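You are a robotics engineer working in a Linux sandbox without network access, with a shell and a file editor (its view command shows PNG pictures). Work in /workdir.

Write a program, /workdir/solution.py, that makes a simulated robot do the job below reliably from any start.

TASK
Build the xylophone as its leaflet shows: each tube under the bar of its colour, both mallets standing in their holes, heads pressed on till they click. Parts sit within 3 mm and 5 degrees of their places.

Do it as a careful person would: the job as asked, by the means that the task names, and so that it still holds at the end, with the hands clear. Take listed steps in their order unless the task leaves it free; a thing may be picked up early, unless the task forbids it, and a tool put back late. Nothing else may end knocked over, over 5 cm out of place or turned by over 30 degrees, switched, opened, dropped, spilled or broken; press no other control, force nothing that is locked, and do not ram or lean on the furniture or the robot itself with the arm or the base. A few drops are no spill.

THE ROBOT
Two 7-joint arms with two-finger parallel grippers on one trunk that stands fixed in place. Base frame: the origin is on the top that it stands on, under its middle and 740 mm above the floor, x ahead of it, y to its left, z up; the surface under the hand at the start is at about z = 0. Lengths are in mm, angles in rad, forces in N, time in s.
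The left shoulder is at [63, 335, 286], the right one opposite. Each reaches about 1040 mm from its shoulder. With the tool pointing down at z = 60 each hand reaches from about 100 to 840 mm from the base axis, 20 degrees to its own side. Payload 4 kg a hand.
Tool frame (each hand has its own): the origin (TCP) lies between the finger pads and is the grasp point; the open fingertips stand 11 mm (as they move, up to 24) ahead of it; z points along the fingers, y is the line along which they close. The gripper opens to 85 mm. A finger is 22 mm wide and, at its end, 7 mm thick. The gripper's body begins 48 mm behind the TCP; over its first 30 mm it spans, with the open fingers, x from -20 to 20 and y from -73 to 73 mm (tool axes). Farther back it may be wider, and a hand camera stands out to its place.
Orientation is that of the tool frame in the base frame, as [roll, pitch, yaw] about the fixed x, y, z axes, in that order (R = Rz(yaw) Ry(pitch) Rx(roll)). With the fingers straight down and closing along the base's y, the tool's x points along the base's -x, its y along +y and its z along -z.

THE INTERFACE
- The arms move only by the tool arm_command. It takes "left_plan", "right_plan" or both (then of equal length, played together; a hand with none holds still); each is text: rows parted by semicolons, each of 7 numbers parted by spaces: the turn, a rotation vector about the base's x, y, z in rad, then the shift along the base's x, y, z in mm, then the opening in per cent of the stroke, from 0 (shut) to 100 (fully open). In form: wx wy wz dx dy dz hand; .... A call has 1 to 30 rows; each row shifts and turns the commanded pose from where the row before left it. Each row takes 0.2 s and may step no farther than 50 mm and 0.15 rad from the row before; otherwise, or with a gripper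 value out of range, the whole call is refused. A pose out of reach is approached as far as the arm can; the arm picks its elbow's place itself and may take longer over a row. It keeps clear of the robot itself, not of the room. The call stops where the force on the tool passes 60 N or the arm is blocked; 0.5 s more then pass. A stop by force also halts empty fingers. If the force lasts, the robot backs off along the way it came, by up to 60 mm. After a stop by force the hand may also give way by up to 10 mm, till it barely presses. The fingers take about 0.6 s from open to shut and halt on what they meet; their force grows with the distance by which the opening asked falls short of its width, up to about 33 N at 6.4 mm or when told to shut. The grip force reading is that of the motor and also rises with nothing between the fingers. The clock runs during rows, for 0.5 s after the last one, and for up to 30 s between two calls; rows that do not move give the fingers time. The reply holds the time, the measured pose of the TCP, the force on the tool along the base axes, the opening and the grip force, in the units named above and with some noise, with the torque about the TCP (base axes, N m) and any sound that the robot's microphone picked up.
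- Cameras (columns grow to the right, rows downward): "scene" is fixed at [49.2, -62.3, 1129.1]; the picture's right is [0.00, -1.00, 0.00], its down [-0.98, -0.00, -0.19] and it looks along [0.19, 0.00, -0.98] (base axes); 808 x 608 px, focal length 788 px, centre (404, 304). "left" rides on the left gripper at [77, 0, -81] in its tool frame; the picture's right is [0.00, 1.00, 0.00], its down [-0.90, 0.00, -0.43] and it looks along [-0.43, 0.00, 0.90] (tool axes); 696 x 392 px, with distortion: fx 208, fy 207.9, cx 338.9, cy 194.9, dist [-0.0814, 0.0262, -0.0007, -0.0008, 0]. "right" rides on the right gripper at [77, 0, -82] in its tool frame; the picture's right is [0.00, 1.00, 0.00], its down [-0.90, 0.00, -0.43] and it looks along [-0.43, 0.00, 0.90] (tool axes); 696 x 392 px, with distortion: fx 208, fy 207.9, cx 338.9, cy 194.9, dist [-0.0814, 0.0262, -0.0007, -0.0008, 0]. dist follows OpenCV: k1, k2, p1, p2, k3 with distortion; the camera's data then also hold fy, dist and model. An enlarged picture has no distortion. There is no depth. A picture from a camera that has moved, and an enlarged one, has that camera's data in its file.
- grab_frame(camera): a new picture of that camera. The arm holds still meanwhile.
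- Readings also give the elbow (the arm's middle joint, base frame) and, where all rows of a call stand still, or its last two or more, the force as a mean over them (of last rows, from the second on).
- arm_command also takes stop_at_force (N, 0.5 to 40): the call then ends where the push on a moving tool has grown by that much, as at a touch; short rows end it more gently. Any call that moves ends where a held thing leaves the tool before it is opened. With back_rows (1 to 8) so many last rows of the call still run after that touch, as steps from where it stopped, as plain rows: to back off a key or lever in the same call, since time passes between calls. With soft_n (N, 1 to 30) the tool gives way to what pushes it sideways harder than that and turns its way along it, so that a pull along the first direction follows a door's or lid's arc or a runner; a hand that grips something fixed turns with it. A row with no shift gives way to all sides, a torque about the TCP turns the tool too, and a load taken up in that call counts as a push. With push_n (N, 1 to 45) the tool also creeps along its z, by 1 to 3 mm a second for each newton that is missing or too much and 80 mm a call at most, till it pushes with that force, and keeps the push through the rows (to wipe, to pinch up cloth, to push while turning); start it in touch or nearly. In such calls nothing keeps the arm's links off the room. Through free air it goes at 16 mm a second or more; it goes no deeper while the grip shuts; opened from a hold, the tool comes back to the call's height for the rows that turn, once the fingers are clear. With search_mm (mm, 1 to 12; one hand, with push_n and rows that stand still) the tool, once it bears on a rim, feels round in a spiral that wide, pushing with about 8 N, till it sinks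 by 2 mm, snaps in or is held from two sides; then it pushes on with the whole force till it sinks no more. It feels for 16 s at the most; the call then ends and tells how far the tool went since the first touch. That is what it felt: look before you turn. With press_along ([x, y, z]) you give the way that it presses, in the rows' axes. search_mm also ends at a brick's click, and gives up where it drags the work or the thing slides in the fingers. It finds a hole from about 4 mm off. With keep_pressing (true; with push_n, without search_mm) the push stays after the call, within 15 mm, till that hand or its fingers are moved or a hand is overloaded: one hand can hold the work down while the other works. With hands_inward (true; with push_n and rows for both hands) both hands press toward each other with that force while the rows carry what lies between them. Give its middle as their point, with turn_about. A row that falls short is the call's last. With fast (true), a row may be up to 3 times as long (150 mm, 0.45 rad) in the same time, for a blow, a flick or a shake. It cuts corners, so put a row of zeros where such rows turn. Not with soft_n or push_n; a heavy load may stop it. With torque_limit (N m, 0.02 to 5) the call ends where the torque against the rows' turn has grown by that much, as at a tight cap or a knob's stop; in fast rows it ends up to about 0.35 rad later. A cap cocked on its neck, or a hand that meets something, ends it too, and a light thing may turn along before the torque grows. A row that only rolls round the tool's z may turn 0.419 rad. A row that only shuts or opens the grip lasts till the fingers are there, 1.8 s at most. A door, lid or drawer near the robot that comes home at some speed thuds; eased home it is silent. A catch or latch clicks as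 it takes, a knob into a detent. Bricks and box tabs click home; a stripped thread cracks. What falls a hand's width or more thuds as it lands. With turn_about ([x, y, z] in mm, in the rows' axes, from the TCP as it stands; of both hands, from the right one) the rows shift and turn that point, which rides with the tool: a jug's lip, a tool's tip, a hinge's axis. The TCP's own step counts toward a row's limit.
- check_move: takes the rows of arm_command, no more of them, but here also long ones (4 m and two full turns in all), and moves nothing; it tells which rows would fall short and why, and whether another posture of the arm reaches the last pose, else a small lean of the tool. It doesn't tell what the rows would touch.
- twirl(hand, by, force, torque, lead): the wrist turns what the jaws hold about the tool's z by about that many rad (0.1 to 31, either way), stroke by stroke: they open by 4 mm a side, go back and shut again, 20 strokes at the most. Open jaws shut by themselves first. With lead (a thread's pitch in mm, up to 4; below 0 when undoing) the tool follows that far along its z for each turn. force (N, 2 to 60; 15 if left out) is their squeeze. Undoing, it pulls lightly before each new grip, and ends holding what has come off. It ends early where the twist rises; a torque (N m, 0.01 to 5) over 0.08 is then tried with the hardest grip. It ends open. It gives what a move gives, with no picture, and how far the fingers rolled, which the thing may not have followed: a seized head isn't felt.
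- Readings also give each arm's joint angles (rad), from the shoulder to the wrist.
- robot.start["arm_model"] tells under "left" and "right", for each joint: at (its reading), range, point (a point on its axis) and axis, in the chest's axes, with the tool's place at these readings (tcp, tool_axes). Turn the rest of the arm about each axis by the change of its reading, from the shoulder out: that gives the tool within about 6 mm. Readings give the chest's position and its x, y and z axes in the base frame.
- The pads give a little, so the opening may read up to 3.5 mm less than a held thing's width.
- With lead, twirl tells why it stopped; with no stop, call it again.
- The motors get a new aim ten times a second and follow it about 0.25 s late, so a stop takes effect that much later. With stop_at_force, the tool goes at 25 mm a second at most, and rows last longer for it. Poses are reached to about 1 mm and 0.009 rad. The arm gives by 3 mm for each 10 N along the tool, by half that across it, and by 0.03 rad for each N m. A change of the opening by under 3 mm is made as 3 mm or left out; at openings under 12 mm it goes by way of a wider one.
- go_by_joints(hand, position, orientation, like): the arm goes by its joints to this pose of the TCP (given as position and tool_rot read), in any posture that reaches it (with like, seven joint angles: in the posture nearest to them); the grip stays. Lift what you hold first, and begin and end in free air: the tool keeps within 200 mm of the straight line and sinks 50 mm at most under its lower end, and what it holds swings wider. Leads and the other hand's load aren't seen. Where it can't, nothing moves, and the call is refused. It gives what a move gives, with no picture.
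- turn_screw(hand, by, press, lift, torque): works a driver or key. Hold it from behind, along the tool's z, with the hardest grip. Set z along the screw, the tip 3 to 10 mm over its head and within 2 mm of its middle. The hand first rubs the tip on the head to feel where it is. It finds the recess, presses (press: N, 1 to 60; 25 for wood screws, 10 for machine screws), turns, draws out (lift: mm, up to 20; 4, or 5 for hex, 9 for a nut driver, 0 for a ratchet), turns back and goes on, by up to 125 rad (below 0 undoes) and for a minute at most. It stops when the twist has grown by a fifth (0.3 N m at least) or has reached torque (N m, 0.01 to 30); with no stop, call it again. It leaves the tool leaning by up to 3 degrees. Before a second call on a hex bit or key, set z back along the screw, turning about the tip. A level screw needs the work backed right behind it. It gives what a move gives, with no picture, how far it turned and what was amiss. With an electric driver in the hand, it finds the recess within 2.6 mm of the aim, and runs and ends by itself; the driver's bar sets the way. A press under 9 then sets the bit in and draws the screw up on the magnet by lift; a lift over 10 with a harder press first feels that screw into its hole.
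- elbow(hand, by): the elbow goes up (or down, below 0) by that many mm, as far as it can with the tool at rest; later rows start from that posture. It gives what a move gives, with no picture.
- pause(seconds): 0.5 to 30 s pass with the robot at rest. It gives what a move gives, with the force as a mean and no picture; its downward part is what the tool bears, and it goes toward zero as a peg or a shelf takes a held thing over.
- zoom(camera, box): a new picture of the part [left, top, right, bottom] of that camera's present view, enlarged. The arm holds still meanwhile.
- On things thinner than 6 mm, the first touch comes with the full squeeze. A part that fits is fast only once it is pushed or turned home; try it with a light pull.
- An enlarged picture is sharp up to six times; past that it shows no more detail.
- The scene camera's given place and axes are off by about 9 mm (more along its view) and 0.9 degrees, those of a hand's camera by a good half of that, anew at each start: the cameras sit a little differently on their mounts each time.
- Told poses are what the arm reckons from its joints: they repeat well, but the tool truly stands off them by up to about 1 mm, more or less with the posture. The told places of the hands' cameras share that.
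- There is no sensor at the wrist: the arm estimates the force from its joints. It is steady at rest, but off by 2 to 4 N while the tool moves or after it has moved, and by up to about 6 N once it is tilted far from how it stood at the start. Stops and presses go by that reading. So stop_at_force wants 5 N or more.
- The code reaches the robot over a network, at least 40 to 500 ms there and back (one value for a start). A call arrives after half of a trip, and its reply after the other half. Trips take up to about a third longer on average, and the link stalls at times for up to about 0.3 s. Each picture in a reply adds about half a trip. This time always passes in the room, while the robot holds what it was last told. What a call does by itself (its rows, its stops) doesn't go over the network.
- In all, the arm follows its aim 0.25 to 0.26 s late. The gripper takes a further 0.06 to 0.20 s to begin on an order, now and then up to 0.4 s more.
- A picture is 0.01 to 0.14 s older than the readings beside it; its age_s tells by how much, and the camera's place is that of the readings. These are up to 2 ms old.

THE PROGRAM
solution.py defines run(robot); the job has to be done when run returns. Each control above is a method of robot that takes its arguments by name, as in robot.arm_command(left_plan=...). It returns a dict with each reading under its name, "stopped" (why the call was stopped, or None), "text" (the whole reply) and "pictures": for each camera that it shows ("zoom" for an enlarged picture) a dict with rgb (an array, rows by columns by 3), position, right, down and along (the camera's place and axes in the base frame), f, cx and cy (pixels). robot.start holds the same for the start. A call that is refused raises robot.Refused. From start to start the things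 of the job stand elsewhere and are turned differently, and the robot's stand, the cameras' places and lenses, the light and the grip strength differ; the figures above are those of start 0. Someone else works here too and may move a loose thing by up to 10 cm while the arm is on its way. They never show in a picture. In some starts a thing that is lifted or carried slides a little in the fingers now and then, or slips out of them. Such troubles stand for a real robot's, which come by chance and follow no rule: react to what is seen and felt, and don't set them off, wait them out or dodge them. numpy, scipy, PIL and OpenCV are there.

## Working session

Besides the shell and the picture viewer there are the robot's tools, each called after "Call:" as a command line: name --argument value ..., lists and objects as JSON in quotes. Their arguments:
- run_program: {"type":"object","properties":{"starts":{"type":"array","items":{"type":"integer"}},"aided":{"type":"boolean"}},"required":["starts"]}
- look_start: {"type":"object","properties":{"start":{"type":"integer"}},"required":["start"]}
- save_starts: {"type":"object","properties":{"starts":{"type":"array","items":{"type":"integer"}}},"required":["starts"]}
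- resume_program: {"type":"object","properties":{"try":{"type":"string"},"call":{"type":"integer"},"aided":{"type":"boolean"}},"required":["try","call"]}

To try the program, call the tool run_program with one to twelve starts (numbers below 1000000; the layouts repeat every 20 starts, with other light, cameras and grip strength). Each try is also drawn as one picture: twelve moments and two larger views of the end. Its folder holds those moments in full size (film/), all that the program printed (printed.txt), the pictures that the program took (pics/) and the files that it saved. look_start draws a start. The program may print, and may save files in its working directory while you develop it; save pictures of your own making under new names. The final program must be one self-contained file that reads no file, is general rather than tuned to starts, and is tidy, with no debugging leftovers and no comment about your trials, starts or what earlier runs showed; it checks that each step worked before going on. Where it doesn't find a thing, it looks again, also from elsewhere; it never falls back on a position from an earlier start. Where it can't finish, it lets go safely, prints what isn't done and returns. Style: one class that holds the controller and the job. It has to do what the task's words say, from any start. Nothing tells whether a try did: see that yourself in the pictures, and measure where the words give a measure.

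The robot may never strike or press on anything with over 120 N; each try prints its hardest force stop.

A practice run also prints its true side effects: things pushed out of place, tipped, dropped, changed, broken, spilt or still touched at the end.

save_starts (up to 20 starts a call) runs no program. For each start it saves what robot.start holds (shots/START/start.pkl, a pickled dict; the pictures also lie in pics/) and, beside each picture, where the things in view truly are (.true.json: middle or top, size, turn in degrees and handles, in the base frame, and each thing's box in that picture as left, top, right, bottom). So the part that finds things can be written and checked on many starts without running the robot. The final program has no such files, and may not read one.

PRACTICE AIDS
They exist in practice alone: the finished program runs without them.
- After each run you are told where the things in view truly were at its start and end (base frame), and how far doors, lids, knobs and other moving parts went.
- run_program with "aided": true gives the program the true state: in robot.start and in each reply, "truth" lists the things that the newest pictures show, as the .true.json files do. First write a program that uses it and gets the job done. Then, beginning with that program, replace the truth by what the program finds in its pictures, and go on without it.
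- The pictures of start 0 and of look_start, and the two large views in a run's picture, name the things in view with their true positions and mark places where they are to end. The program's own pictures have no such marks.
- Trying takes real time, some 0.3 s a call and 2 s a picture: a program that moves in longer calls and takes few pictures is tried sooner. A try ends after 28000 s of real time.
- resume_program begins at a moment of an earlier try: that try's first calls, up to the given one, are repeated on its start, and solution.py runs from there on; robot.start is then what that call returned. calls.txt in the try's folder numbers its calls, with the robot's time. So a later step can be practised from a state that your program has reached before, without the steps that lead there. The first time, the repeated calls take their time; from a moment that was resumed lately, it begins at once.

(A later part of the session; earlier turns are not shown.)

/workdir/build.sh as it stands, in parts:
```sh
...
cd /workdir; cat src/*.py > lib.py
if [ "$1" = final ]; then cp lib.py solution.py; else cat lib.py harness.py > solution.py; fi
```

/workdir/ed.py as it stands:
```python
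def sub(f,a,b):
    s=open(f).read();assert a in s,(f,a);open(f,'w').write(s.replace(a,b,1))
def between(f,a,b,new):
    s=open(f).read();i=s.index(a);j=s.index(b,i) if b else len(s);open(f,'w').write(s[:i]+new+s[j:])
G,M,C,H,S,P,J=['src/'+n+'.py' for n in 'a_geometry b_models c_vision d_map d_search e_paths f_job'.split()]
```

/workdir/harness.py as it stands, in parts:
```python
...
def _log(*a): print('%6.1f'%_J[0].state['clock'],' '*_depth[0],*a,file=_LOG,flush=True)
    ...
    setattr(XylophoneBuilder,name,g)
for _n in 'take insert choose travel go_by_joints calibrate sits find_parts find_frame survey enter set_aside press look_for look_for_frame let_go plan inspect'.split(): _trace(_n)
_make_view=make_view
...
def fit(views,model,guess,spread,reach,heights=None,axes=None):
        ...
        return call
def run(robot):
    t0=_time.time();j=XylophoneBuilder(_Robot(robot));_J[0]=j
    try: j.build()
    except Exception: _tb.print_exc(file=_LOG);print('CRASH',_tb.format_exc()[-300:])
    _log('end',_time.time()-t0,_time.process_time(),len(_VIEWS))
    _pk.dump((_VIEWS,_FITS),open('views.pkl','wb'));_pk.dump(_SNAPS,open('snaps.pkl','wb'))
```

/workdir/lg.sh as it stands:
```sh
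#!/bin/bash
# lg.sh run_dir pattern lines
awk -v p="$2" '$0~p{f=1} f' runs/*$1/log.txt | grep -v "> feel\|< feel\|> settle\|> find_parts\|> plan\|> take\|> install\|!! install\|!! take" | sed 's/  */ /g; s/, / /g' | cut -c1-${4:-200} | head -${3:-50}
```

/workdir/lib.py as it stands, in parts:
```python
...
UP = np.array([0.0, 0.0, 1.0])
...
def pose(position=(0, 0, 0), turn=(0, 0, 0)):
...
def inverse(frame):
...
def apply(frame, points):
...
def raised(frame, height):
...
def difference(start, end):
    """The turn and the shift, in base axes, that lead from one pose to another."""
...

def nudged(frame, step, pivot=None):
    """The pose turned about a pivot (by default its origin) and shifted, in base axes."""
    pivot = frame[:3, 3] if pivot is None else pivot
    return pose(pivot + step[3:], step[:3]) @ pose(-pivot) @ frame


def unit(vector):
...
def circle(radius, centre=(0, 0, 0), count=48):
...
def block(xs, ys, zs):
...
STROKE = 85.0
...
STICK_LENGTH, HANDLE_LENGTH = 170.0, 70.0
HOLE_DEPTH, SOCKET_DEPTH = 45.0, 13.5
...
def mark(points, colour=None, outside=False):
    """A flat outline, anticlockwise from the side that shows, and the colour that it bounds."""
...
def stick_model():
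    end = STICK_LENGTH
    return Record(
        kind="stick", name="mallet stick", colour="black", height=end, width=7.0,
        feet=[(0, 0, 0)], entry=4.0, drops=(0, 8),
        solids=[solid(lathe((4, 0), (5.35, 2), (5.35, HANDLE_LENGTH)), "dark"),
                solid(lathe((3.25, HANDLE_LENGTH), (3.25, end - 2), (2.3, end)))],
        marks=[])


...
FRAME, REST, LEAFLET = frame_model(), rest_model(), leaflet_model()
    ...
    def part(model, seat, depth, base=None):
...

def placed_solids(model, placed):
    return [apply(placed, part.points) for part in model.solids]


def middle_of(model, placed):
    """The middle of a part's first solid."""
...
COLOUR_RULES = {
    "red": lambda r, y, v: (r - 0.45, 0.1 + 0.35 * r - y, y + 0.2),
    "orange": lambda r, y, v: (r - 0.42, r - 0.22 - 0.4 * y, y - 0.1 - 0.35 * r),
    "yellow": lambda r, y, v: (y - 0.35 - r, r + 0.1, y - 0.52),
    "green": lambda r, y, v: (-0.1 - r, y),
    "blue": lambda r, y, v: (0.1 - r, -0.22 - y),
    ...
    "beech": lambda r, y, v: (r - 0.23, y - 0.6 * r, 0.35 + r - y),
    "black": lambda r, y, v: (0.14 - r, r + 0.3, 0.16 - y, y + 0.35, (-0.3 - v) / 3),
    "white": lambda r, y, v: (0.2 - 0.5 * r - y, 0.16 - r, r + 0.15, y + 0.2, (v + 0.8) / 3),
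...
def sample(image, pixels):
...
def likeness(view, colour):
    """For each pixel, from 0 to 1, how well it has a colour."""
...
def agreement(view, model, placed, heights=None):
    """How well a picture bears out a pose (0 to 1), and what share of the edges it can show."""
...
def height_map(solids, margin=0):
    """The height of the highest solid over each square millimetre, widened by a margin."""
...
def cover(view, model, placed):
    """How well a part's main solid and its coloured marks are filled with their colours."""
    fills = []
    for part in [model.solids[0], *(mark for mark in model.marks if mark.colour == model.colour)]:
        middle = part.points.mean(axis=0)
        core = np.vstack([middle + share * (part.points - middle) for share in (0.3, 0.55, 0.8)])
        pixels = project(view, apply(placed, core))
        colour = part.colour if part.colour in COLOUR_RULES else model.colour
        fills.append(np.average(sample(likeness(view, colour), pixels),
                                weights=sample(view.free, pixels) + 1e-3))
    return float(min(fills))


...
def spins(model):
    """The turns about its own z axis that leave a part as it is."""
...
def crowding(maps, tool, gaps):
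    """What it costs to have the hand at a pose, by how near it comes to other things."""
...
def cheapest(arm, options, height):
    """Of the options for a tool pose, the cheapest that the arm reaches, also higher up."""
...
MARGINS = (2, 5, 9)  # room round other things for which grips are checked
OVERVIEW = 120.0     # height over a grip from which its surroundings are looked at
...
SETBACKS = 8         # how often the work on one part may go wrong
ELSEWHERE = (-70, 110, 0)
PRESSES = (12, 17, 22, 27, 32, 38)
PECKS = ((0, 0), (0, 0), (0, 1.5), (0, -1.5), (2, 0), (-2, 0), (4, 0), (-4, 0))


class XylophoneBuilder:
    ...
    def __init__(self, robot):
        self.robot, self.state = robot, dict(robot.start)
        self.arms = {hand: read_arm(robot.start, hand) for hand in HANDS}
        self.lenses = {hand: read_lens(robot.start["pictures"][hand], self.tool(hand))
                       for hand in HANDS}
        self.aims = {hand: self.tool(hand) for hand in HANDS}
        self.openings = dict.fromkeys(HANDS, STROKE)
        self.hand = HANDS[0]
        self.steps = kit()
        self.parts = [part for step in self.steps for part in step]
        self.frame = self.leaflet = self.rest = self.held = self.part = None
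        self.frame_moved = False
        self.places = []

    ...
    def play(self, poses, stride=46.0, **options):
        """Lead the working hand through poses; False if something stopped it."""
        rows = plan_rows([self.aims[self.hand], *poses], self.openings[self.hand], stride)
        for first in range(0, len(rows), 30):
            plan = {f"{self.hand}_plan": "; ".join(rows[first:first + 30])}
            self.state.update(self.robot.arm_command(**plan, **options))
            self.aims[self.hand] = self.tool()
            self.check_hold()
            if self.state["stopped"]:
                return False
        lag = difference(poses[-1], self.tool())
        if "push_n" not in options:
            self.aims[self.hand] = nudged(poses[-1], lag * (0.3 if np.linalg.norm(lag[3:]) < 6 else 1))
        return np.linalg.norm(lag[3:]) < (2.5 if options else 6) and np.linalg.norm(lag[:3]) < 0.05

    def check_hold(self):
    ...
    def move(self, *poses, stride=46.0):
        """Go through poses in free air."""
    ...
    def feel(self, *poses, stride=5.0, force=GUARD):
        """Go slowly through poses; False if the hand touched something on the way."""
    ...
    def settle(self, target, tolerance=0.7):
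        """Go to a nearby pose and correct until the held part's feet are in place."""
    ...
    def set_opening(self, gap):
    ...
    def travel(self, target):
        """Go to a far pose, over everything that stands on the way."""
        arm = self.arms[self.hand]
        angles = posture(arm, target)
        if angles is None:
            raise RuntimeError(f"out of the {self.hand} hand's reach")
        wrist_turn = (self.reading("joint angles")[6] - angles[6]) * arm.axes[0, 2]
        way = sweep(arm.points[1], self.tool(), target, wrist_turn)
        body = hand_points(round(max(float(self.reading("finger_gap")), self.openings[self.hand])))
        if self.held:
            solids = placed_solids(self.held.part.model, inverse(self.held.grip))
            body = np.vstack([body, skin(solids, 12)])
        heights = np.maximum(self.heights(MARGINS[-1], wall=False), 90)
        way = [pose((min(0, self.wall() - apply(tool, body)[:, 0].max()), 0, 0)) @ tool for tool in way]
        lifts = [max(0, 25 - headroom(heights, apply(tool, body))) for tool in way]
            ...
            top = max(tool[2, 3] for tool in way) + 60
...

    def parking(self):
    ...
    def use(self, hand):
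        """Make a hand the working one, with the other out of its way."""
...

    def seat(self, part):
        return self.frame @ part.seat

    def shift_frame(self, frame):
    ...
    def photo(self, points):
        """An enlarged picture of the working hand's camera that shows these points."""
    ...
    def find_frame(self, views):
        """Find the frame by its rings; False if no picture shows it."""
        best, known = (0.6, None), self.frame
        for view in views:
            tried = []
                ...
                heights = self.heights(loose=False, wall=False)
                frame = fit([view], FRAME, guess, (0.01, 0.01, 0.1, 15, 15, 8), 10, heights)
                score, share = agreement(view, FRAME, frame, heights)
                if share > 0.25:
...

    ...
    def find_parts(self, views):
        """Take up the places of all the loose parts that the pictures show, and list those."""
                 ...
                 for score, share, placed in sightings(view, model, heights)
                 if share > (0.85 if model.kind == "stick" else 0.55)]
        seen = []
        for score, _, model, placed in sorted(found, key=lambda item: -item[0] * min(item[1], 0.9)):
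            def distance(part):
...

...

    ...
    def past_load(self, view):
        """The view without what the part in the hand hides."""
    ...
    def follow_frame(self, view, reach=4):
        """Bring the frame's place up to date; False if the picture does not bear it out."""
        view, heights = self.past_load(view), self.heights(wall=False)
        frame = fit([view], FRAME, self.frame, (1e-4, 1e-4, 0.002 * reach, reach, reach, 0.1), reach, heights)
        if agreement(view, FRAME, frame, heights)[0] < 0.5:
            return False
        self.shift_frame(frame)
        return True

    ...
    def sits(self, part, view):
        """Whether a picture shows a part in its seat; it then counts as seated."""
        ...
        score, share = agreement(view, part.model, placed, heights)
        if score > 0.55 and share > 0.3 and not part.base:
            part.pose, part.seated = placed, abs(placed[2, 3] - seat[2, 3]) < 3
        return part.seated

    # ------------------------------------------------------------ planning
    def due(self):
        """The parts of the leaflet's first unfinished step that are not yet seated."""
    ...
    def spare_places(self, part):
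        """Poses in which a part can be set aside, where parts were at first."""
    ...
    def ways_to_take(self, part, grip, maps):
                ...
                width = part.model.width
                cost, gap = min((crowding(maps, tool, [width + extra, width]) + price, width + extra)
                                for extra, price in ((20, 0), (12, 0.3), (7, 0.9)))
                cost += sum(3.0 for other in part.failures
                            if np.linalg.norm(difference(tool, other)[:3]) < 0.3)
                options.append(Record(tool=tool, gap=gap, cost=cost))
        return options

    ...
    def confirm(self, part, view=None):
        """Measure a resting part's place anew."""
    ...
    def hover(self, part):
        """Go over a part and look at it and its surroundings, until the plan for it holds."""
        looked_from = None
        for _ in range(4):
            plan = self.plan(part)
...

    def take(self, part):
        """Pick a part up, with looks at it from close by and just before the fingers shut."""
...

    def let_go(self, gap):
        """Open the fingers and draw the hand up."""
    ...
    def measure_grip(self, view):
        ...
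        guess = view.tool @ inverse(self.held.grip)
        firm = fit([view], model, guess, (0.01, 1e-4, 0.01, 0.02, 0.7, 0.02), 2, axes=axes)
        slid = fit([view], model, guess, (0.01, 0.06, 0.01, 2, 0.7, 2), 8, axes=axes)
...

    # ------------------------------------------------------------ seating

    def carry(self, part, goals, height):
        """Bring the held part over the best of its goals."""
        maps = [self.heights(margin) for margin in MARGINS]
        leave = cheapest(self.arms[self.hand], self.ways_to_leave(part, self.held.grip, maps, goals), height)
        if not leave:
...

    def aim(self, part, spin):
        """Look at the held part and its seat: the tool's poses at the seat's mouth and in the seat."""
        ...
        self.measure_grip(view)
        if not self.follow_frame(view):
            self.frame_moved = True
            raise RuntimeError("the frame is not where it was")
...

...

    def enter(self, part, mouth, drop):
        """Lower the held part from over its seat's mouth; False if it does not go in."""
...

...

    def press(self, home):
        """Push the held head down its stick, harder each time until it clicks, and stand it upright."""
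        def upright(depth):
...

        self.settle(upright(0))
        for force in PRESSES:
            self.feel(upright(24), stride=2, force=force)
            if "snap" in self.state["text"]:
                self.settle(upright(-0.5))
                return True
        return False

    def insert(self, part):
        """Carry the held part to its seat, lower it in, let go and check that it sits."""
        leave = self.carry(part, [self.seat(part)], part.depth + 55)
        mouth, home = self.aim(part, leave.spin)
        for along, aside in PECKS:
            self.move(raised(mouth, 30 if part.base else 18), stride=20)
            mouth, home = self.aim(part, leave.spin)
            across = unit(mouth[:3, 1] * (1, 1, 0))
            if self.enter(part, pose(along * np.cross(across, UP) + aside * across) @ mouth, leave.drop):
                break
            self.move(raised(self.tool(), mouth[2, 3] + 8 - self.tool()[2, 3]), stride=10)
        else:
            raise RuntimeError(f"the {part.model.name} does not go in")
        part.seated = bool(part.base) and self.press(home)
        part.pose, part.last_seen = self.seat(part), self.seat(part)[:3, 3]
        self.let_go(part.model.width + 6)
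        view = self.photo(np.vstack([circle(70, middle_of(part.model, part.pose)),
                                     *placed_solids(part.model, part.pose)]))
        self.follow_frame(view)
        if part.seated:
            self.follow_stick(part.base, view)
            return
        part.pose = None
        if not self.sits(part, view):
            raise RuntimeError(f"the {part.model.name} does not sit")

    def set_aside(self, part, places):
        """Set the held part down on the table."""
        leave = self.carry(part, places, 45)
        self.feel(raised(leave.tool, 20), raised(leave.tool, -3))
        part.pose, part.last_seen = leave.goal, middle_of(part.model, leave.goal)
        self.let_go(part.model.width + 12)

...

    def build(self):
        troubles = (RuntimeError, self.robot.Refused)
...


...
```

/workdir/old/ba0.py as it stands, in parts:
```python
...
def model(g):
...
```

```bash
cd /workdir && ./lg.sh 013_start130 "> insert mallet head" 90 220
```

```text
 511.2 > insert mallet head
 511.2 > travel <409.1 -124.8 289.3|30 0>
 511.2 #351 arm r 13 [408.7 -125.4 289.8] F [0.1 0.4 0.4] gap 24.8 q 0.1 0.3 -0.6 1.6 0.2 1.3 -0.2 
 514.6 TRUE mallet head [409.0 -125.0 269.0] -59.0 0
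 514.6 fit measure_grip head view92 at [ 408.4 -126. 257. ] d [-0.002 -0.001 0. ] [ 0.2 -0.3 -0. ] agree 0.64 0.51
 514.6 fit measure_grip head view92 at [ 409. -125.7 257.3] d [ 0.006 -0.013 -0. ] [ 0.8 -0.1 0.3] agree 0.64 0.53
 514.6 fit follow_frame frame view92 at [376.2 -11.4 0.3] d [-0. 0. 0.] [ 0.2 -1.2 -0. ] agree 0.92 0.09
 514.6 fit follow_stick stick view92 at [ 409.2 -126.3 31.4] d [-0.007 0.006 0. ] [-0.1 -0.3 0. ] agree 0.89 0.65
 514.6 #353 arm r 3 [409.7 -125.7 264.5] F [-0.1 -0.2 0.1] gap 24.8 q 0.1 0.3 -0.6 1.7 0.2 1.2 -0.2 
 516.0 TRUE mallet head [410.0 -125.0 243.0] -59.0 0
 516.0 fit measure_grip head view93 at [ 409.5 -126.3 231.8] d [-0.001 -0.001 0. ] [ 0. -0. -0.] agree 0.66 0.52
 516.0 fit measure_grip head view93 at [ 410. -126.1 232.4] d [-0.01 0.016 0. ] [0.5 0.2 0.6] agree 0.67 0.54
 516.0 fit follow_frame frame view93 at [376.6 -11.3 0.3] d [-0. 0. -0.002] [ 0.4 0.1 -0. ] agree 0.90 0.05
 516.0 fit follow_stick stick view93 at [ 409.5 -126.5 31.4] d [-0.001 -0.002 0. ] [ 0.1 -0.1 0. ] agree 0.91 0.63
 516.0 > enter mallet head <410.0 -126.2 234.4|30 0> 0
 516.0 #355 arm r 3 [410.2 -126.5 238.9] F [-0.5 -0.5 0.3] gap 24.8 q 0.1 0.4 -0.6 1.7 0.2 1.1 -0.2 
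 517.4 #356 arm r 6 {'stop_at_force': 8.0} [410.9 -126.1 229.2] F [1.0 -0.5 3.7] gap 24.8 q 0.1 0.4 -0.6 1.7 0.2 1.1 -0.2 
 519.2 < enter True
 519.2 > press <409.4 -125.7 220.8|30 0>
 519.2 #357 arm r 2 [409.7 -125.9 229.0] F [0.5 -0.8 2.5] gap 24.8 q 0.1 0.4 -0.6 1.7 0.2 1.1 -0.2 
 520.2 #358 arm r 13 {'stop_at_force': 12} [410.1 -125.6 223.5] F [-0.6 -1.0 -0.9] gap 24.8 q 0.1 0.4 -0.6 1.8 0.2 1.1 -0.2 heard: snap | stopped in row 8 (right hand): 
 520.2 keys {'stopped': "stopped in row 8 (right hand): the force on the tool changed by as much as was asked; the commanded pose now lies on the row's line as far along as the tool got" 'clock': 522.3 'heard': 'snap' 's
 522.3 #359 arm r 2 [408.1 -126.2 224.1] F [0.1 -0.6 -0.7] gap 24.8 q 0.1 0.4 -0.6 1.8 0.2 1.1 -0.2 
 523.3 #360 arm r 2 [408.1 -126.2 224.0] F [0.1 -0.5 -0.9] gap 24.8 q 0.1 0.4 -0.6 1.8 0.2 1.1 -0.2 
 524.2 #361 arm r 2 [408.9 -125.3 223.8] F [-0.3 -0.7 -0.6] gap 24.8 q 0.1 0.4 -0.6 1.7 0.2 1.1 -0.2 
 525.2 < press True
 525.2 > let_go 31.00
 525.2 #362 arm r 1 [409.0 -125.6 224.2] F [-0.5 -0.1 0.0] gap 30.8 q 0.1 0.4 -0.6 1.7 0.2 1.1 -0.2 
 526.7 #363 arm r 4 [409.1 -125.9 249.6] F [1.2 -1.8 -1.2] gap 30.8 q 0.1 0.3 -0.6 1.7 0.2 1.2 -0.2 
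 528.0 #364 arm r 4 [408.4 -126.0 319.6] F [0.2 -0.7 -0.3] gap 30.8 q 0.1 0.3 -0.6 1.5 0.2 1.4 -0.2 
 529.4 TRUE mallet stick [411.0 -126.0 116.0] 64.0 0
 529.4 TRUE mallet head [411.0 -126.0 201.0] -59.0 1
 529.4 fit follow_frame frame view94 at [376.6 -11.5 0.3] d [-0. 0. 0.] [-0. -0.2 0. ] agree 0.86 0.14
 529.4 fit follow_stick stick view94 at [ 409.5 -126.7 31.4] d [0. 0. 0.] [0. 0. 0.] agree 0.00 0.00
 529.4 > choose [mallet head]
 529.4 < plan {hand=right take={tool=<548.9 -270.3 33.1|75 0> gap=45.00 cost=0.11} leave={tool=<345.5 -126.8 220.8|30 0> goal=<345.5 -126.8 187.8|0 57> drop=0 cost=0.50} cost=0.61 aside=False}
 529.4 < choose mallet head
 529.4 < plan {hand=right take={tool=<548.9 -270.3 33.1|75 0> gap=45.00 cost=0.11} leave={tool=<345.5 -126.8 220.8|30 0> goal=<345.5 -126.8 187.8|0 57> drop=0 cost=0.50} cost=0.61 aside=False}
 529.4 > travel <548.9 -270.3 153.1|75 0>
 529.4 #367 arm r 10 [549.5 -270.6 153.1] F [-0.5 -0.6 -0.4] gap 85.1 q -0.3 0.7 -0.6 1.6 0.4 1.1 0.8 
 533.4 < find_parts [mallet head]
 533.4 < plan {hand=right take={tool=<550.2 -269.3 33.1|75 0> gap=45.00 cost=0.11} leave={tool=<345.5 -126.8 220.8|30 0> goal=<345.5 -126.8 187.8|0 57> drop=0 cost=0.50} cost=0.61 aside=False}
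 533.4 #369 arm r 6 [550.2 -268.7 63.0] F [0.5 -0.9 -0.3] gap 45.2 q -0.2 0.8 -0.6 1.6 0.5 0.8 0.7 
 535.5 fit confirm head view96 at [ 550.8 -269.6 0. ] d [ 0. 0. -0.] [ 0.6 -0.4 0. ] agree 0.76 1.00
 535.5 #371 arm r 8 {'stop_at_force': 8.0} [550.7 -269.9 33.3] F [0.9 -0.8 0.0] gap 45.2 q -0.2 0.9 -0.5 1.7 0.6 0.8 0.7 
 537.8 fit confirm head view97 at [ 550.8 -269.2 0. ] d [ 0. 0. -0.003] [0. 0.4 0. ] agree 0.76 1.00
 537.8 #373 arm r 1 [550.6 -269.7 33.2] F [0.9 -0.7 0.2] gap 24.8 q -0.2 0.9 -0.5 1.7 0.6 0.8 0.7 
 539.6 #374 arm r 4 [550.3 -269.5 73.1] F [-1.2 -1.0 -0.7] gap 24.8 q -0.2 0.8 -0.6 1.6 0.5 0.9 0.8 
 541.0 < take {hand=right take={tool=<550.2 -269.3 33.1|75 0> gap=45.00 cost=0.11} leave={tool=<345.5 -126.8 220.8|30 0> goal=<345.5 -126.8 187.8|0 57> drop=0 cost=0.50} cost=0.61 aside=False}
 541.0 > insert mallet head
 541.0 > travel <345.1 -127.0 289.5|30 0>
 541.0 #376 arm r 13 [345.7 -127.7 289.8] F [-1.4 -0.5 -0.9] gap 24.8 q 0.1 0.2 -0.6 1.8 0.1 1.2 -0.2 
 544.3 TRUE mallet head [346.0 -127.0 268.0] 118.0 0
 544.3 fit measure_grip head view98 at [ 346.1 -127.9 256.5] d [-0.001 -0. -0. ] [ 0.2 -0.4 0. ] agree 0.62 0.53
 544.3 fit measure_grip head view98 at [ 346.5 -127.7 257.2] d [-0.002 0.002 0. ] [ 0.6 -0.2 0.7] agree 0.64 0.51
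 544.3 fit follow_frame frame view98 at [376.6 -10.8 0.3] d [-0. 0. -0.] [-0. 0.7 -0. ] agree 0.93 0.03
 544.3 fit follow_stick stick view98 at [ 345.5 -126.2 30.9] d [-0. -0.003 0. ] [ 0.1 -0.2 0. ] agree 0.94 0.63
 544.3 #378 arm r 3 [345.6 -126.4 264.0] F [-0.8 -0.3 -1.2] gap 24.8 q 0.1 0.2 -0.6 1.8 0.1 1.2 -0.2 
 545.7 TRUE mallet head [346.0 -126.0 243.0] 118.0 0
 545.7 fit measure_grip head view99 at [ 346.1 -126.6 231. ] d [-0.001 -0. 0. ] [ 0. -0. -0.] agree 0.66 0.52
 545.7 fit measure_grip head view99 at [ 346.4 -126.5 231.9] d [-0.013 0.021 0. ] [0.3 0.1 0.9] agree 0.70 0.49
 545.7 fit follow_frame frame view99 at [376.8 -10.8 0.3] d [-0. 0. 0.] [0.2 0. 0. ] agree 0.92 0.01
 545.7 fit follow_stick stick view99 at [ 345.7 -126.2 30.9] d [-0.001 -0.001 0. ] [ 0. -0.1 0. ] agree 0.96 0.62
 545.7 > enter mallet head <345.6 -126.2 234.1|30 0> 0
 545.7 #380 arm r 3 [345.4 -126.4 237.3] F [-0.7 0.5 -0.9] gap 24.8 q 0.1 0.2 -0.6 1.9 0.1 1.1 -0.2 
 547.1 #381 arm r 6 {'stop_at_force': 8.0} [346.1 -126.2 228.9] F [-0.5 -0.5 3.0] gap 24.8 q 0.1 0.2 -0.6 1.9 0.2 1.0 -0.3 
 548.9 < enter True
 548.9 > press <345.0 -126.0 221.0|30 0>
 548.9 #382 arm r 2 [344.8 -125.9 229.1] F [-0.2 -0.4 1.6] gap 24.8 q 0.1 0.2 -0.6 1.9 0.2 1.0 -0.3 
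 549.9 #383 arm r 12 {'stop_at_force': 12} [346.1 -126.2 223.7] F [-0.7 -0.3 -0.7] gap 24.8 q 0.1 0.3 -0.6 1.9 0.2 1.0 -0.3 heard: snap | stopped in row 7 (right hand): 
 551.8 #384 arm r 2 [344.2 -126.1 224.4] F [0.1 0.5 -0.5] gap 24.8 q 0.1 0.3 -0.6 1.9 0.2 1.0 -0.3 
 552.8 #385 arm r 2 [344.2 -126.1 224.3] F [0.0 0.5 -0.5] gap 24.8 q 0.1 0.3 -0.6 1.9 0.2 1.0 -0.3 
 553.7 #386 arm r 2 [344.2 -126.1 224.3] F [0.0 0.4 -0.5] gap 24.8 q 0.1 0.3 -0.6 1.9 0.2 1.0 -0.3 
 554.7 #387 arm r 2 [344.2 -126.1 224.3] F [-0.1 0.6 -0.5] gap 24.8 q 0.1 0.3 -0.6 1.9 0.2 1.0 -0.3 
 555.7 < press True
 555.7 > let_go 31.00
 555.7 #388 arm r 1 [344.2 -126.1 224.3] F [-0.1 0.6 -0.2] gap 30.8 q 0.1 0.3 -0.6 1.9 0.2 1.0 -0.3 
 557.1 #389 arm r 4 [343.6 -126.0 249.6] F [0.7 0.0 -0.9] gap 30.8 q 0.1 0.2 -0.6 1.9 0.1 1.1 -0.2 
 558.5 #390 arm r 4 [343.3 -126.0 319.8] F [0.5 -1.0 -0.9] gap 30.8 q 0.1 0.1 -0.6 1.7 0.1 1.3 -0.2 
 559.9 TRUE mallet head [346.0 -125.0 199.0] 118.0 1
 559.9 fit follow_frame frame view100 at [376.6 -10.8 0.3] d [ 0. 0. -0.002] [-0.1 0. -0. ] agree 0.86 0.07
 559.9 fit follow_stick stick view100 at [ 345.4 -126.2 30.9] d [0. 0. 0.] [0. 0. 0.] agree 0.00 0.00
 559.9 > travel <150.0 -650.0 400.0|-74 0>
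 559.9 #393 arm r 24 [150.1 -649.9 399.5] F [0.4 0.5 0.5] gap 30.8 q -0.9 0.0 0.4 1.5 -0.0 1.6 0.0 
 565.5 end 647.1056959629059 59.854455631 101
```

```bash
cd /workdir && ls runs | tr '\n' ' '; echo; grep -l "left the tool" runs/*/log.txt runs/*/printed.txt 2>/dev/null | tr '\n' ' '; echo; for d in runs/0{09,10,11,12,13}_*; do [ -f $d/log.txt ] && echo "$d inserts=$(grep -c '> insert' $d/log.txt) $(grep -h 'slipped out' $d/log.txt | awk '{print $1,$5,$6}' | sort -u | tr '\n' ';')"; done; grep -h -B3 -A1 "left the tool" runs/013_*/log.txt | sed 's/  */ /g' | cut -c1-260
```

```text
002_start1 003_start0 004_start0 005_start2 006_start0 007_start0 008_start14 008_start18 008_start3 008_start4 008_start6 008_start9 009_start100 009_start101 009_start102 009_start103 009_start104 009_start105 009_start106 009_start107 009_start108 009_start109 010_start120 010_start124 010_start126 010_start127 011_start120 011_start124 011_start126 011_start127 012_start120 012_start124 012_start126 012_start127 013_start122 013_start130 013_start131 013_start134 013_start135 013_start136 013_start139 013_start147 
runs/013_start122/log.txt runs/013_start131/log.txt runs/013_start134/log.txt runs/013_start136/log.txt runs/013_start139/log.txt 
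runs/010_start120 inserts=7 
runs/010_start124 inserts=11 
runs/010_start126 inserts=11 
runs/010_start127 inserts=4 
runs/011_start120 inserts=10 
runs/011_start124 inserts=5 
runs/011_start126 inserts=12 
runs/011_start127 inserts=11 459.1 blue bar;
runs/012_start120 inserts=14 
runs/012_start124 inserts=14 
runs/012_start126 inserts=14 
runs/012_start127 inserts=14 
runs/013_start122 inserts=19 387.6 blue bar;
runs/013_start130 inserts=15 
runs/013_start131 inserts=14 404.1 blue bar;
runs/013_start134 inserts=14 456.0 red bar;
runs/013_start135 inserts=14 
runs/013_start136 inserts=15 351.9 orange bar;
runs/013_start139 inserts=15 393.4 orange bar;
runs/013_start147 inserts=14 
 382.0 #262 arm l 6 {'stop_at_force': 8.0} [544.9, 280.8, 28.6] F [1.7, 0.7, 1.9] gap 48.2 q -0.1 1.0 -0.3 1.3 0.1 1.2 -0.3 
 384.2 fit confirm bar view73 at [538.6 279.8 0. ] d [-0. 0. -0.001] [-0.5 0.2 0. ] agree 0.91 1.00
 384.2 #264 arm l 1 [545.1, 280.8, 29.1] F [1.6, 0.8, 2.0] gap 28.1 q -0.1 1.0 -0.3 1.3 0.1 1.2 -0.3 
 386.2 #265 arm l 4 [545.7, 280.3, 69.5] F [1.0, 1.2, 0.7] gap 0.0 q -0.1 0.9 -0.3 1.3 0.1 1.3 -0.3 stopped in row 4 (left hand): the held thing left the tool; the commanded pose is now the measured one
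 387.6 !! take RuntimeError('the blue bar slipped out')
--
 398.3 #266 arm r 7 {'stop_at_force': 8.0} [354.4, 6.8, 26.7] F [1.1, 0.4, 0.5] gap 48.4 q 0.6 0.8 -0.3 1.8 0.4 0.6 -1.1 
 400.6 fit confirm bar view74 at [354.5 6.7 -0. ] d [ 0. -0. -0.001] [ 0.2 -0.1 -0. ] agree 0.99 1.00
 400.6 #268 arm r 1 [354.0, 7.3, 26.7] F [0.6, -0.3, -0.3] gap 28.1 q 0.6 0.8 -0.3 1.8 0.4 0.6 -1.1 
 402.7 #269 arm r 4 [354.7, 7.3, 66.7] F [0.9, 0.6, -1.3] gap 0.0 q 0.6 0.7 -0.4 1.8 0.4 0.7 -1.1 stopped in row 4 (right hand): the held thing left the tool; the commanded pose is now the measured one
 404.1 !! take RuntimeError('the blue bar slipped out')
--
 451.4 #317 arm r 7 {'stop_at_force': 8.0} [251.2, -170.3, 28.7] F [0.0, -1.9, 1.2] gap 40.0 q -0.0 0.8 -0.7 2.2 0.5 0.6 -1.1 
 453.5 fit confirm bar view88 at [ 244.2 -169.9 0. ] d [-0. -0. 0.] [-0.6 0. -0. ] agree 0.83 1.00
 453.5 #319 arm r 1 [251.0, -170.3, 29.6] F [-0.4, -1.4, 1.8] gap 27.9 q -0.0 0.8 -0.7 2.2 0.5 0.6 -1.1 
 454.6 #320 arm r 4 [251.0, -169.9, 70.0] F [-1.1, -1.1, -2.0] gap 0.0 q -0.1 0.7 -0.8 2.2 0.4 0.8 -1.0 stopped in row 4 (right hand): the held thing left the tool; the commanded pose is now the measured one
 456.0 !! take RuntimeError('the red bar slipped out')
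--
 350.2 < take {hand=left take={tool=<297.8 -161.1 29.2|176 20> gap=40.00 cost=1.09} leave={tool=<301.1 -296.3 123.1|179 19> goal=<379.2 -296.6 93.9|0 57> drop=6 cost=2.80} cost=5.31 aside=False}
 350.2 > insert orange bar
 350.2 > travel <301.1 -296.3 197.4|179 20>
 350.2 #199 arm l 9 [298.7, -193.7, 170.7] F [-1.2, -0.3, 1.3] gap 0.0 q 0.8 0.9 -1.0 1.4 1.1 1.4 1.2 stopped in row 4 (left hand): the held thing left the tool; the commanded pose is now the measured one
 351.9 !! travel RuntimeError('the orange bar slipped out')
--
 387.9 #275 arm l 8 {'stop_at_force': 8.0} [383.1, 295.8, 29.0] F [-0.8, -0.8, 0.5] gap 48.5 q -0.1 0.8 -0.3 1.9 0.3 0.9 -0.3 
 390.2 fit confirm bar view74 at [376. 296. 0.] d [-0. -0. -0.] [-0.8 -0. -0. ] agree 0.72 1.00
 390.2 #277 arm l 1 [383.2, 295.7, 29.2] F [-0.7, -0.7, 0.8] gap 27.9 q -0.1 0.8 -0.3 1.9 0.3 0.9 -0.3 
 392.0 #278 arm l 4 [383.1, 295.6, 69.1] F [-0.9, 0.2, 0.0] gap 0.0 q -0.2 0.7 -0.4 1.9 0.2 1.0 -0.3 stopped in row 4 (left hand): the held thing left the tool; the commanded pose is now the measured one
 393.4 !! take RuntimeError('the orange bar slipped out')
```

```bash
cd /workdir && ls runs/013_start130 runs/013_start130/film; cat runs/013_start130/printed.txt; for f in runs/013_start130/*.txt runs/013_start130/*.json; do [ "$(basename $f)" != log.txt ] && [ "$(basename $f)" != calls.txt ] && { echo "--- $f"; head -c 1500 $f; }; done; grep -B6 "slipped out" runs/011_start127/log.txt | sed 's/  */ /g' | cut -c1-220 | head -12
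```

```text
runs/013_start130:
calls.txt
film
film.png
log.txt
pics
printed.txt
snaps.pkl
solution.py
views.pkl

runs/013_start130/film:
00_0s.png
01_28s.png
02_56s.png
03_87s.png
04_118s.png
05_148s.png
06_195s.png
07_245s.png
08_306s.png
09_379s.png
10_474s.png
11_566s.png
there is no room to set the yellow bar down
Done.
--- runs/013_start130/printed.txt
there is no room to set the yellow bar down
Done.
--- runs/013_start130/*.json
 454.3 > settle <237.1 260.7 51.3|0 0> [0,0,20]
 454.3 #266 arm r 2 [237.8, 260.7, 51.0] F [-1.5, -0.2, -1.0] gap 48.4 q 1.0 1.0 -0.6 1.1 0.5 1.1 -1.6 
 455.9 > feel <237.1 260.7 26.3|0 0>
 455.9 #267 arm r 5 {'stop_at_force': 8.0} [236.7, 260.6, 25.6] F [-0.2, 0.9, -0.2] gap 48.4 q 1.0 1.1 -0.5 1.1 0.6 1.1 -1.6 
 457.7 < feel True
 457.7 #268 arm r 1 [236.9, 260.7, 26.0] F [-0.2, 0.9, -0.2] gap 0.0 q 1.0 1.1 -0.5 1.1 0.6 1.1 -1.6 
 459.1 !! take RuntimeError('the blue bar slipped out')
 459.1 !! install RuntimeError('the blue bar slipped out')head: cannot open 'runs/013_start130/*.json' for reading: No such file or directory
```

```bash
cd /workdir && cp -r src old/src_013 && cat > p1.py <<'EOF'
from ed import *
sub(M,'HANDLE_LENGTH)), "dark"),','HANDLE_LENGTH)), "black"),')
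sub(C,'''    "black": lambda r, y, v: (0.14 - r, r + 0.3, 0.16 - y, y + 0.35, (-0.3 - v) / 3),''',
'''    "black": lambda r, y, v: (0.14 - r + 0.3 * np.maximum(-v - 0.8, 0), r + 0.3,
                              0.16 - y + 0.3 * np.maximum(-v - 0.8, 0), y + 0.35, (-0.3 - v) / 3),''')
sub(S,'''        colour = part.colour if part.colour in COLOUR_RULES else model.colour
        fills.append(np.average(sample(likeness(view, colour), pixels),''','''        fills.append(np.average(sample(likeness(view, part.colour or model.colour), pixels),''')
# frame with bars
sub(M,'''def placed_solids(model, placed):''','''def frame_under(bars):
    """The frame as it looks with these bars on it: their dots show instead of the rings."""
    dots = [mark(apply(bar.seat, bar.model.marks[0].points), bar.model.colour) for bar in bars]
    rest = [part for part in FRAME.marks if all(part.colour != dot.colour for dot in dots)]
    return Record(kind="frame", solids=FRAME.solids, marks=dots + rest)


def placed_solids(model, placed):''')
sub(J,'''ELSEWHERE = (-70, 110, 0)
''','''ELSEWHERE = (-70, 110, 0)
WORKPLACE = (400, 560)  # how far from the frame, in x and y, the job's own things may be
LEAN = 2.2           # how far a mallet's head may stand off its place
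''')
sub(J,'''        heights = np.maximum(self.heights(MARGINS[-1], wall=False), 90)
''','''        heights = np.maximum(self.heights(MARGINS[-1], wall=False), self.unknown_heights())
''')
sub(J,'''    def seat(self, part):
''','''    def unknown_heights(self):
        """How high things may stand that are not on the map, as those of the neighbouring places."""
        if self.frame is None:
            return 90.0
        sides = [apply(pose(self.frame[:3, 3]), block((60, 700), (side * WORKPLACE[1] - side * 40, side * 1200),
                                                      (0, 270))) for side in (-1, 1)]
        return np.maximum(height_map(sides), 90)

    def assembly(self):
        return frame_under([bar for bar in self.steps[1] if bar.seated])

    def seat(self, part):
''')
sub(J,'''        best, known = (0.6, None), self.frame
''','''        best, known, model = (0.6, None), self.frame, self.assembly()
''')
sub(J,'''                frame = fit([view], FRAME, guess, (0.01, 0.01, 0.1, 15, 15, 8), 10, heights)
                score, share = agreement(view, FRAME, frame, heights)''','''                frame = fit([view], model, guess, (0.01, 0.01, 0.1, 15, 15, 8), 10, heights)
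                score, share = agreement(view, model, frame, heights)''')
sub(J,'''                 if share > (0.85 if model.kind == "stick" else 0.55)]
''','''                 if share > (0.85 if model.kind == "stick" else 0.55)
                 and (np.abs(placed - self.frame)[:2, 3] < WORKPLACE).all()]
''')
between(J,'''        view, heights = self.past_load(view), self.heights(wall=False)
        frame = fit''','''        self.shift_frame(frame)''','''        view, heights, model = self.past_load(view), self.heights(wall=False), self.assembly()
        frame = fit([view], model, self.frame, (1e-4, 1e-4, 0.002 * reach, reach, reach, 0.1), reach, heights)
        if agreement(view, model, frame, heights)[0] < 0.5:
            return False
''')
sub(J,'''        if score > 0.55 and share > 0.3 and not part.base:
            part.pose, part.seated = placed, abs(placed[2, 3] - seat[2, 3]) < 3
''','''        if score > 0.55 and share > 0.3 and not part.base:
            part.seated = abs(placed[2, 3] - seat[2, 3]) < 3
            part.pose = seat if part.seated else placed
''')
# hover
sub(J,'''                cost, gap = min((crowding(maps, tool, [width + extra, width]) + price, width + extra)
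                                for extra, price in ((20, 0), (12, 0.3), (7, 0.9)))
                cost += sum(3.0 for other in part.failures
                            if np.linalg.norm(difference(tool, other)[:3]) < 0.3)
                options.append(Record(tool=tool, gap=gap, cost=cost))''','''                room, gap = min((crowding(maps, tool, [width + extra, width]) + price, width + extra)
                                for extra, price in ((20, 0), (12, 0.3), (7, 0.9)))
                cost = room + sum(3.0 for other in part.failures if alike(tool, other, np.inf))
                options.append(Record(tool=tool, gap=gap, room=room, cost=cost))''')
sub(G,'''def nudged(frame''','''def alike(first, second, shift, turn=0.3):
    step = difference(first, second)
    return np.linalg.norm(step[:3]) < turn and np.linalg.norm(step[3:]) < shift


def nudged(frame''')
between(J,'''        looked_from = None
''','''    def take(self''','''        for crowded in (0, 1.5, 1.5, 1.5):
            plan = self.plan(part)
            if not plan:
                break
            self.use(plan.hand)
            self.openings[self.hand] = STROKE
            self.travel(raised(plan.take.tool, OVERVIEW))
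            view = self.photo(circle(120, middle_of(part.model, part.pose)))
            grip = inverse(part.pose) @ plan.take.tool
            if not any(part is seen for seen in self.find_parts([view])):
                self.confirm(part, view)
            maps = [self.heights(margin, without=part) for margin in MARGINS]
            for tool in (part.pose @ spin @ grip for spin in spins(part.model)):
                if alike(tool, plan.take.tool, 20, 0.13) and crowding(
                        maps, tool, [plan.take.gap, part.model.width]) <= max(plan.take.room, crowded):
                    plan.take.tool = tool
                    return plan
        raise RuntimeError(f"there is no grip on the {part.model.name}")

''')
between(J,'''        firm = fit([view]''','''    # ------------------------------------------------------------ seating''','''        found = [(fit([view], model, guess, (0.01, 1e-4, 0.01, 0.02, 0.7, 0.02), 2, axes=axes), 0.0)]
        for tilt in (0, 0.12, -0.12, 0.25, -0.25):
            slid = axes @ pose(turn=(0, tilt, 0)) @ inverse(axes) @ guess
            found.append((fit([view], model, slid, (0.01, 0.06, 0.01, 2, 0.7, 2), 8, axes=axes),
                          0.4 * abs(tilt) + (0.08 if model.kind in ("tube", "head") else -0.02)))
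        scores = [agreement(view, model, placed)[0] - doubt for placed, doubt in found]
        if max(scores) < 0.33:
            raise RuntimeError(f"the {model.name} is not seen between the fingers")
        self.held.grip = inverse(found[np.argmax(scores)][0]) @ view.tool

''')
sub(J,'''        maps = [self.heights(margin) for margin in MARGINS]
        leave = cheapest(''','''        maps = [self.heights() - 1.5] + [self.heights(margin) for margin in MARGINS[:2]]
        leave = cheapest(''')
between(J,'''        if not self.follow_frame(view):
            self.frame_moved = True''','''    def enter(self''','''        if not (self.follow_stick(part.base, view) if part.base else self.follow_frame(view)):
            self.frame_moved = True
            raise RuntimeError("the frame is not where it was")
        home = self.seat(part) @ spin @ self.held.grip
        return pose(self.lean(part) + part.depth * UP) @ home, home

    def follow_stick(self, stick, view):
        """Bring a standing stick's pose up to date; False if the picture does not bear it out."""
        view, heights = self.past_load(view), self.heights(without=stick, wall=False)
        placed = fit([view], stick.model, stick.pose, (0.02, 0.02, 1e-4, 0.3, 0.3, 0.1), 4, heights,
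                     pose(apply(self.seat(stick), (0, 0, HOLE_DEPTH / 2))))
        if agreement(view, stick.model, placed, heights)[0] < 0.4:
            return False
        stick.pose = placed
        return True

    def lean(self, part):
        """How far the tip of the stick that is to bear a part leans out of the upright."""
        if not part.base:
            return np.zeros(3)
        return apply(part.base.pose - self.seat(part.base), (0, 0, STICK_LENGTH))

''')
between(J,'''        self.settle(upright(0))
''','''    def set_aside(''','''        self.settle(upright(0))
        for force in PRESSES:
            self.feel(upright(24), stride=2, force=force)
            if self.state.get("heard") and "snap" in self.state["heard"]:
                self.feel(upright(24), stride=2, force=max(force, PRESSES[2]))
                self.settle(upright(-0.5))
                return True
        return False

    def stand_upright(self, head):
        """Let go of a head that is on its stick, and set the mallet straight if it leans."""
        grip, gap = self.held.grip, head.model.width + 12
        home = self.tool()
        for _ in range(3):
            self.let_go(gap)
            seat = self.seat(head)
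            view = self.photo(circle(70, middle_of(head.model, seat)))
            placed = fit([view], head.model, seat, (0.02, 0.02, 1e-4, 0.3, 0.3, 0.3), 8, None,
                         pose(apply(self.seat(head.base), (0, 0, HOLE_DEPTH / 2))))
            if agreement(view, head.model, placed)[0] < 0.4:
                raise RuntimeError("the mallet is not seen standing")
            lean = (placed - seat)[:3, 3] * (1, 1, 0)
            if np.linalg.norm(lean) < LEAN:
                return
            self.feel(raised(pose(lean) @ home, 30), pose(lean) @ home, stride=10)
            self.set_opening(0)
            self.held = Record(part=head, grip=grip)
            self.check_hold()
            home = pose(-0.3 * lean) @ home
            self.settle(home)
        self.let_go(gap)

    def insert(self, part):
        """Carry the held part to its seat, lower it in, let go and check that it sits."""
        for _ in range(2):
            grip = self.held.grip
            leave = self.carry(part, [self.seat(part)], part.depth + 55)
            mouth, home = self.aim(part, leave.spin)
            if alike(grip, self.held.grip, 2.5, 0.04):
                break
        for along, aside in PECKS:
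            self.move(raised(mouth, 30 if part.base else 18), stride=20)
            mouth, home = self.aim(part, leave.spin)
            across = unit(mouth[:3, 1] * (1, 1, 0))
            if self.enter(part, pose(along * np.cross(across, UP) + aside * across) @ mouth, leave.drop):
                break
            self.move(raised(self.tool(), mouth[2, 3] + 8 - self.tool()[2, 3]), stride=10)
        else:
            raise RuntimeError(f"the {part.model.name} does not go in")
        part.last_seen = self.seat(part)[:3, 3]
        if part.base:
            if not self.press(home):
                raise RuntimeError(f"the {part.model.name} does not click")
            part.pose, part.seated = self.seat(part), True
            self.stand_upright(part)
            return
        self.let_go(part.model.width + 6)
        part.pose = self.seat(part)
        view = self.photo(np.vstack([circle(70, middle_of(part.model, part.pose)),
                                     *placed_solids(part.model, part.pose)]))
        self.follow_frame(view)
        part.pose = None
        if not self.sits(part, view):
            raise RuntimeError(f"the {part.model.name} does not sit")

''')
between(J,'''    def build(self):''','''def run(robot)''','''    def put_down(self):
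        """Lower what the hand still holds until it rests, and let go."""
        if self.held:
            self.feel(raised(self.tool(), -self.tool()[2, 3]))
            self.let_go(STROKE)

    def attempt(self, action, *arguments):
        """Do something; False, with a word on why, if it went wrong."""
        try:
            action(*arguments)
        except (RuntimeError, self.robot.Refused) as trouble:
            print(f"Setback: {trouble}.")
            return False
        return True

    def build(self):
        ready = any(self.attempt(self.unfold) and self.attempt(self.look_around) for _ in range(2))
        while ready and self.due() and all(part.setbacks < SETBACKS for part in self.parts):
            if not self.attempt(self.advance, self.due()):
                self.part.setbacks += 1
        if self.held:
            self.attempt(self.set_aside, self.held.part, self.spare_places(self.held.part))
        self.attempt(self.put_down)
        self.attempt(self.travel, self.parking())
        missing = [part.model.name for part in self.parts if not part.seated]
        print(f"Not in place: {', '.join(missing)}." if missing else "The xylophone is built.")


''')
sub('harness.py',"let_go plan inspect'","let_go plan inspect stand_upright'")
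sub('harness.py',"""    _log('end',""","""    try: _judge(robot)
    except Exception: _tb.print_exc(file=_LOG)
    _log('end',""")
sub('harness.py',"def run(robot):","""def _judge(robot):
    T=robot.grab_frame(camera='scene').get('truth')
    if not T: return
    _pk.dump((robot.start.get('truth'),T),open('truth.pkl','wb'))
def run(robot):""")
EOF
python p1.py && ./build.sh && python -c "import solution" && rm -f log.txt; cat build.sh
```

```text
#!/bin/bash
cd /workdir; cat src/*.py > lib.py
if [ "$1" = final ]; then cp lib.py solution.py; else cat lib.py harness.py > solution.py; fi
```

```bash
cd /workdir && cat > p2.py <<'EOF'
from ed import *
sub(J,'''            self.aims[self.hand] = self.tool()
            self.check_hold()
            if self.state["stopped"]:''','''            self.aims[self.hand] = self.tool()
            self.clicked |= "heard: snap" in self.state["text"]
            self.check_hold()
            if self.state["stopped"]:''')
sub(J,"        self.frame_moved = False\n        self.places","        self.frame_moved = self.clicked = False\n        self.places")
between(J,'''        self.settle(upright(0))
''','''    def stand_upright(''','''        self.settle(upright(0))
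        for force in PRESSES:
            self.feel(upright(24), stride=2, force=force)
            if self.clicked:
                self.feel(upright(24), stride=2, force=max(force, PRESSES[2]))
                break
        self.settle(upright(-0.5))
        return self.clicked

''')
sub(J,'''        for along, aside in PECKS:
            self.move(raised(mouth, 30''','''        self.clicked = False
        for along, aside in PECKS:
            self.move(raised(mouth, 30''')
sub(J,'''            if not self.press(home):
                raise RuntimeError(f"the {part.model.name} does not click")
''','''            if not self.press(home) and self.tool()[2, 3] > home[2, 3] + 2:
                self.let_go(part.model.width + 12)
                part.pose = raised(self.seat(part), part.depth / 2)
                raise RuntimeError(f"the {part.model.name} does not click")
''')
EOF
python p2.py && ./build.sh && python -c "import solution" && rm -f log.txt; grep -h "heard" runs/013_*/log.txt | grep -o "heard: [^|]*" | sort | uniq -c
```

```text
     11 heard: snap 
```

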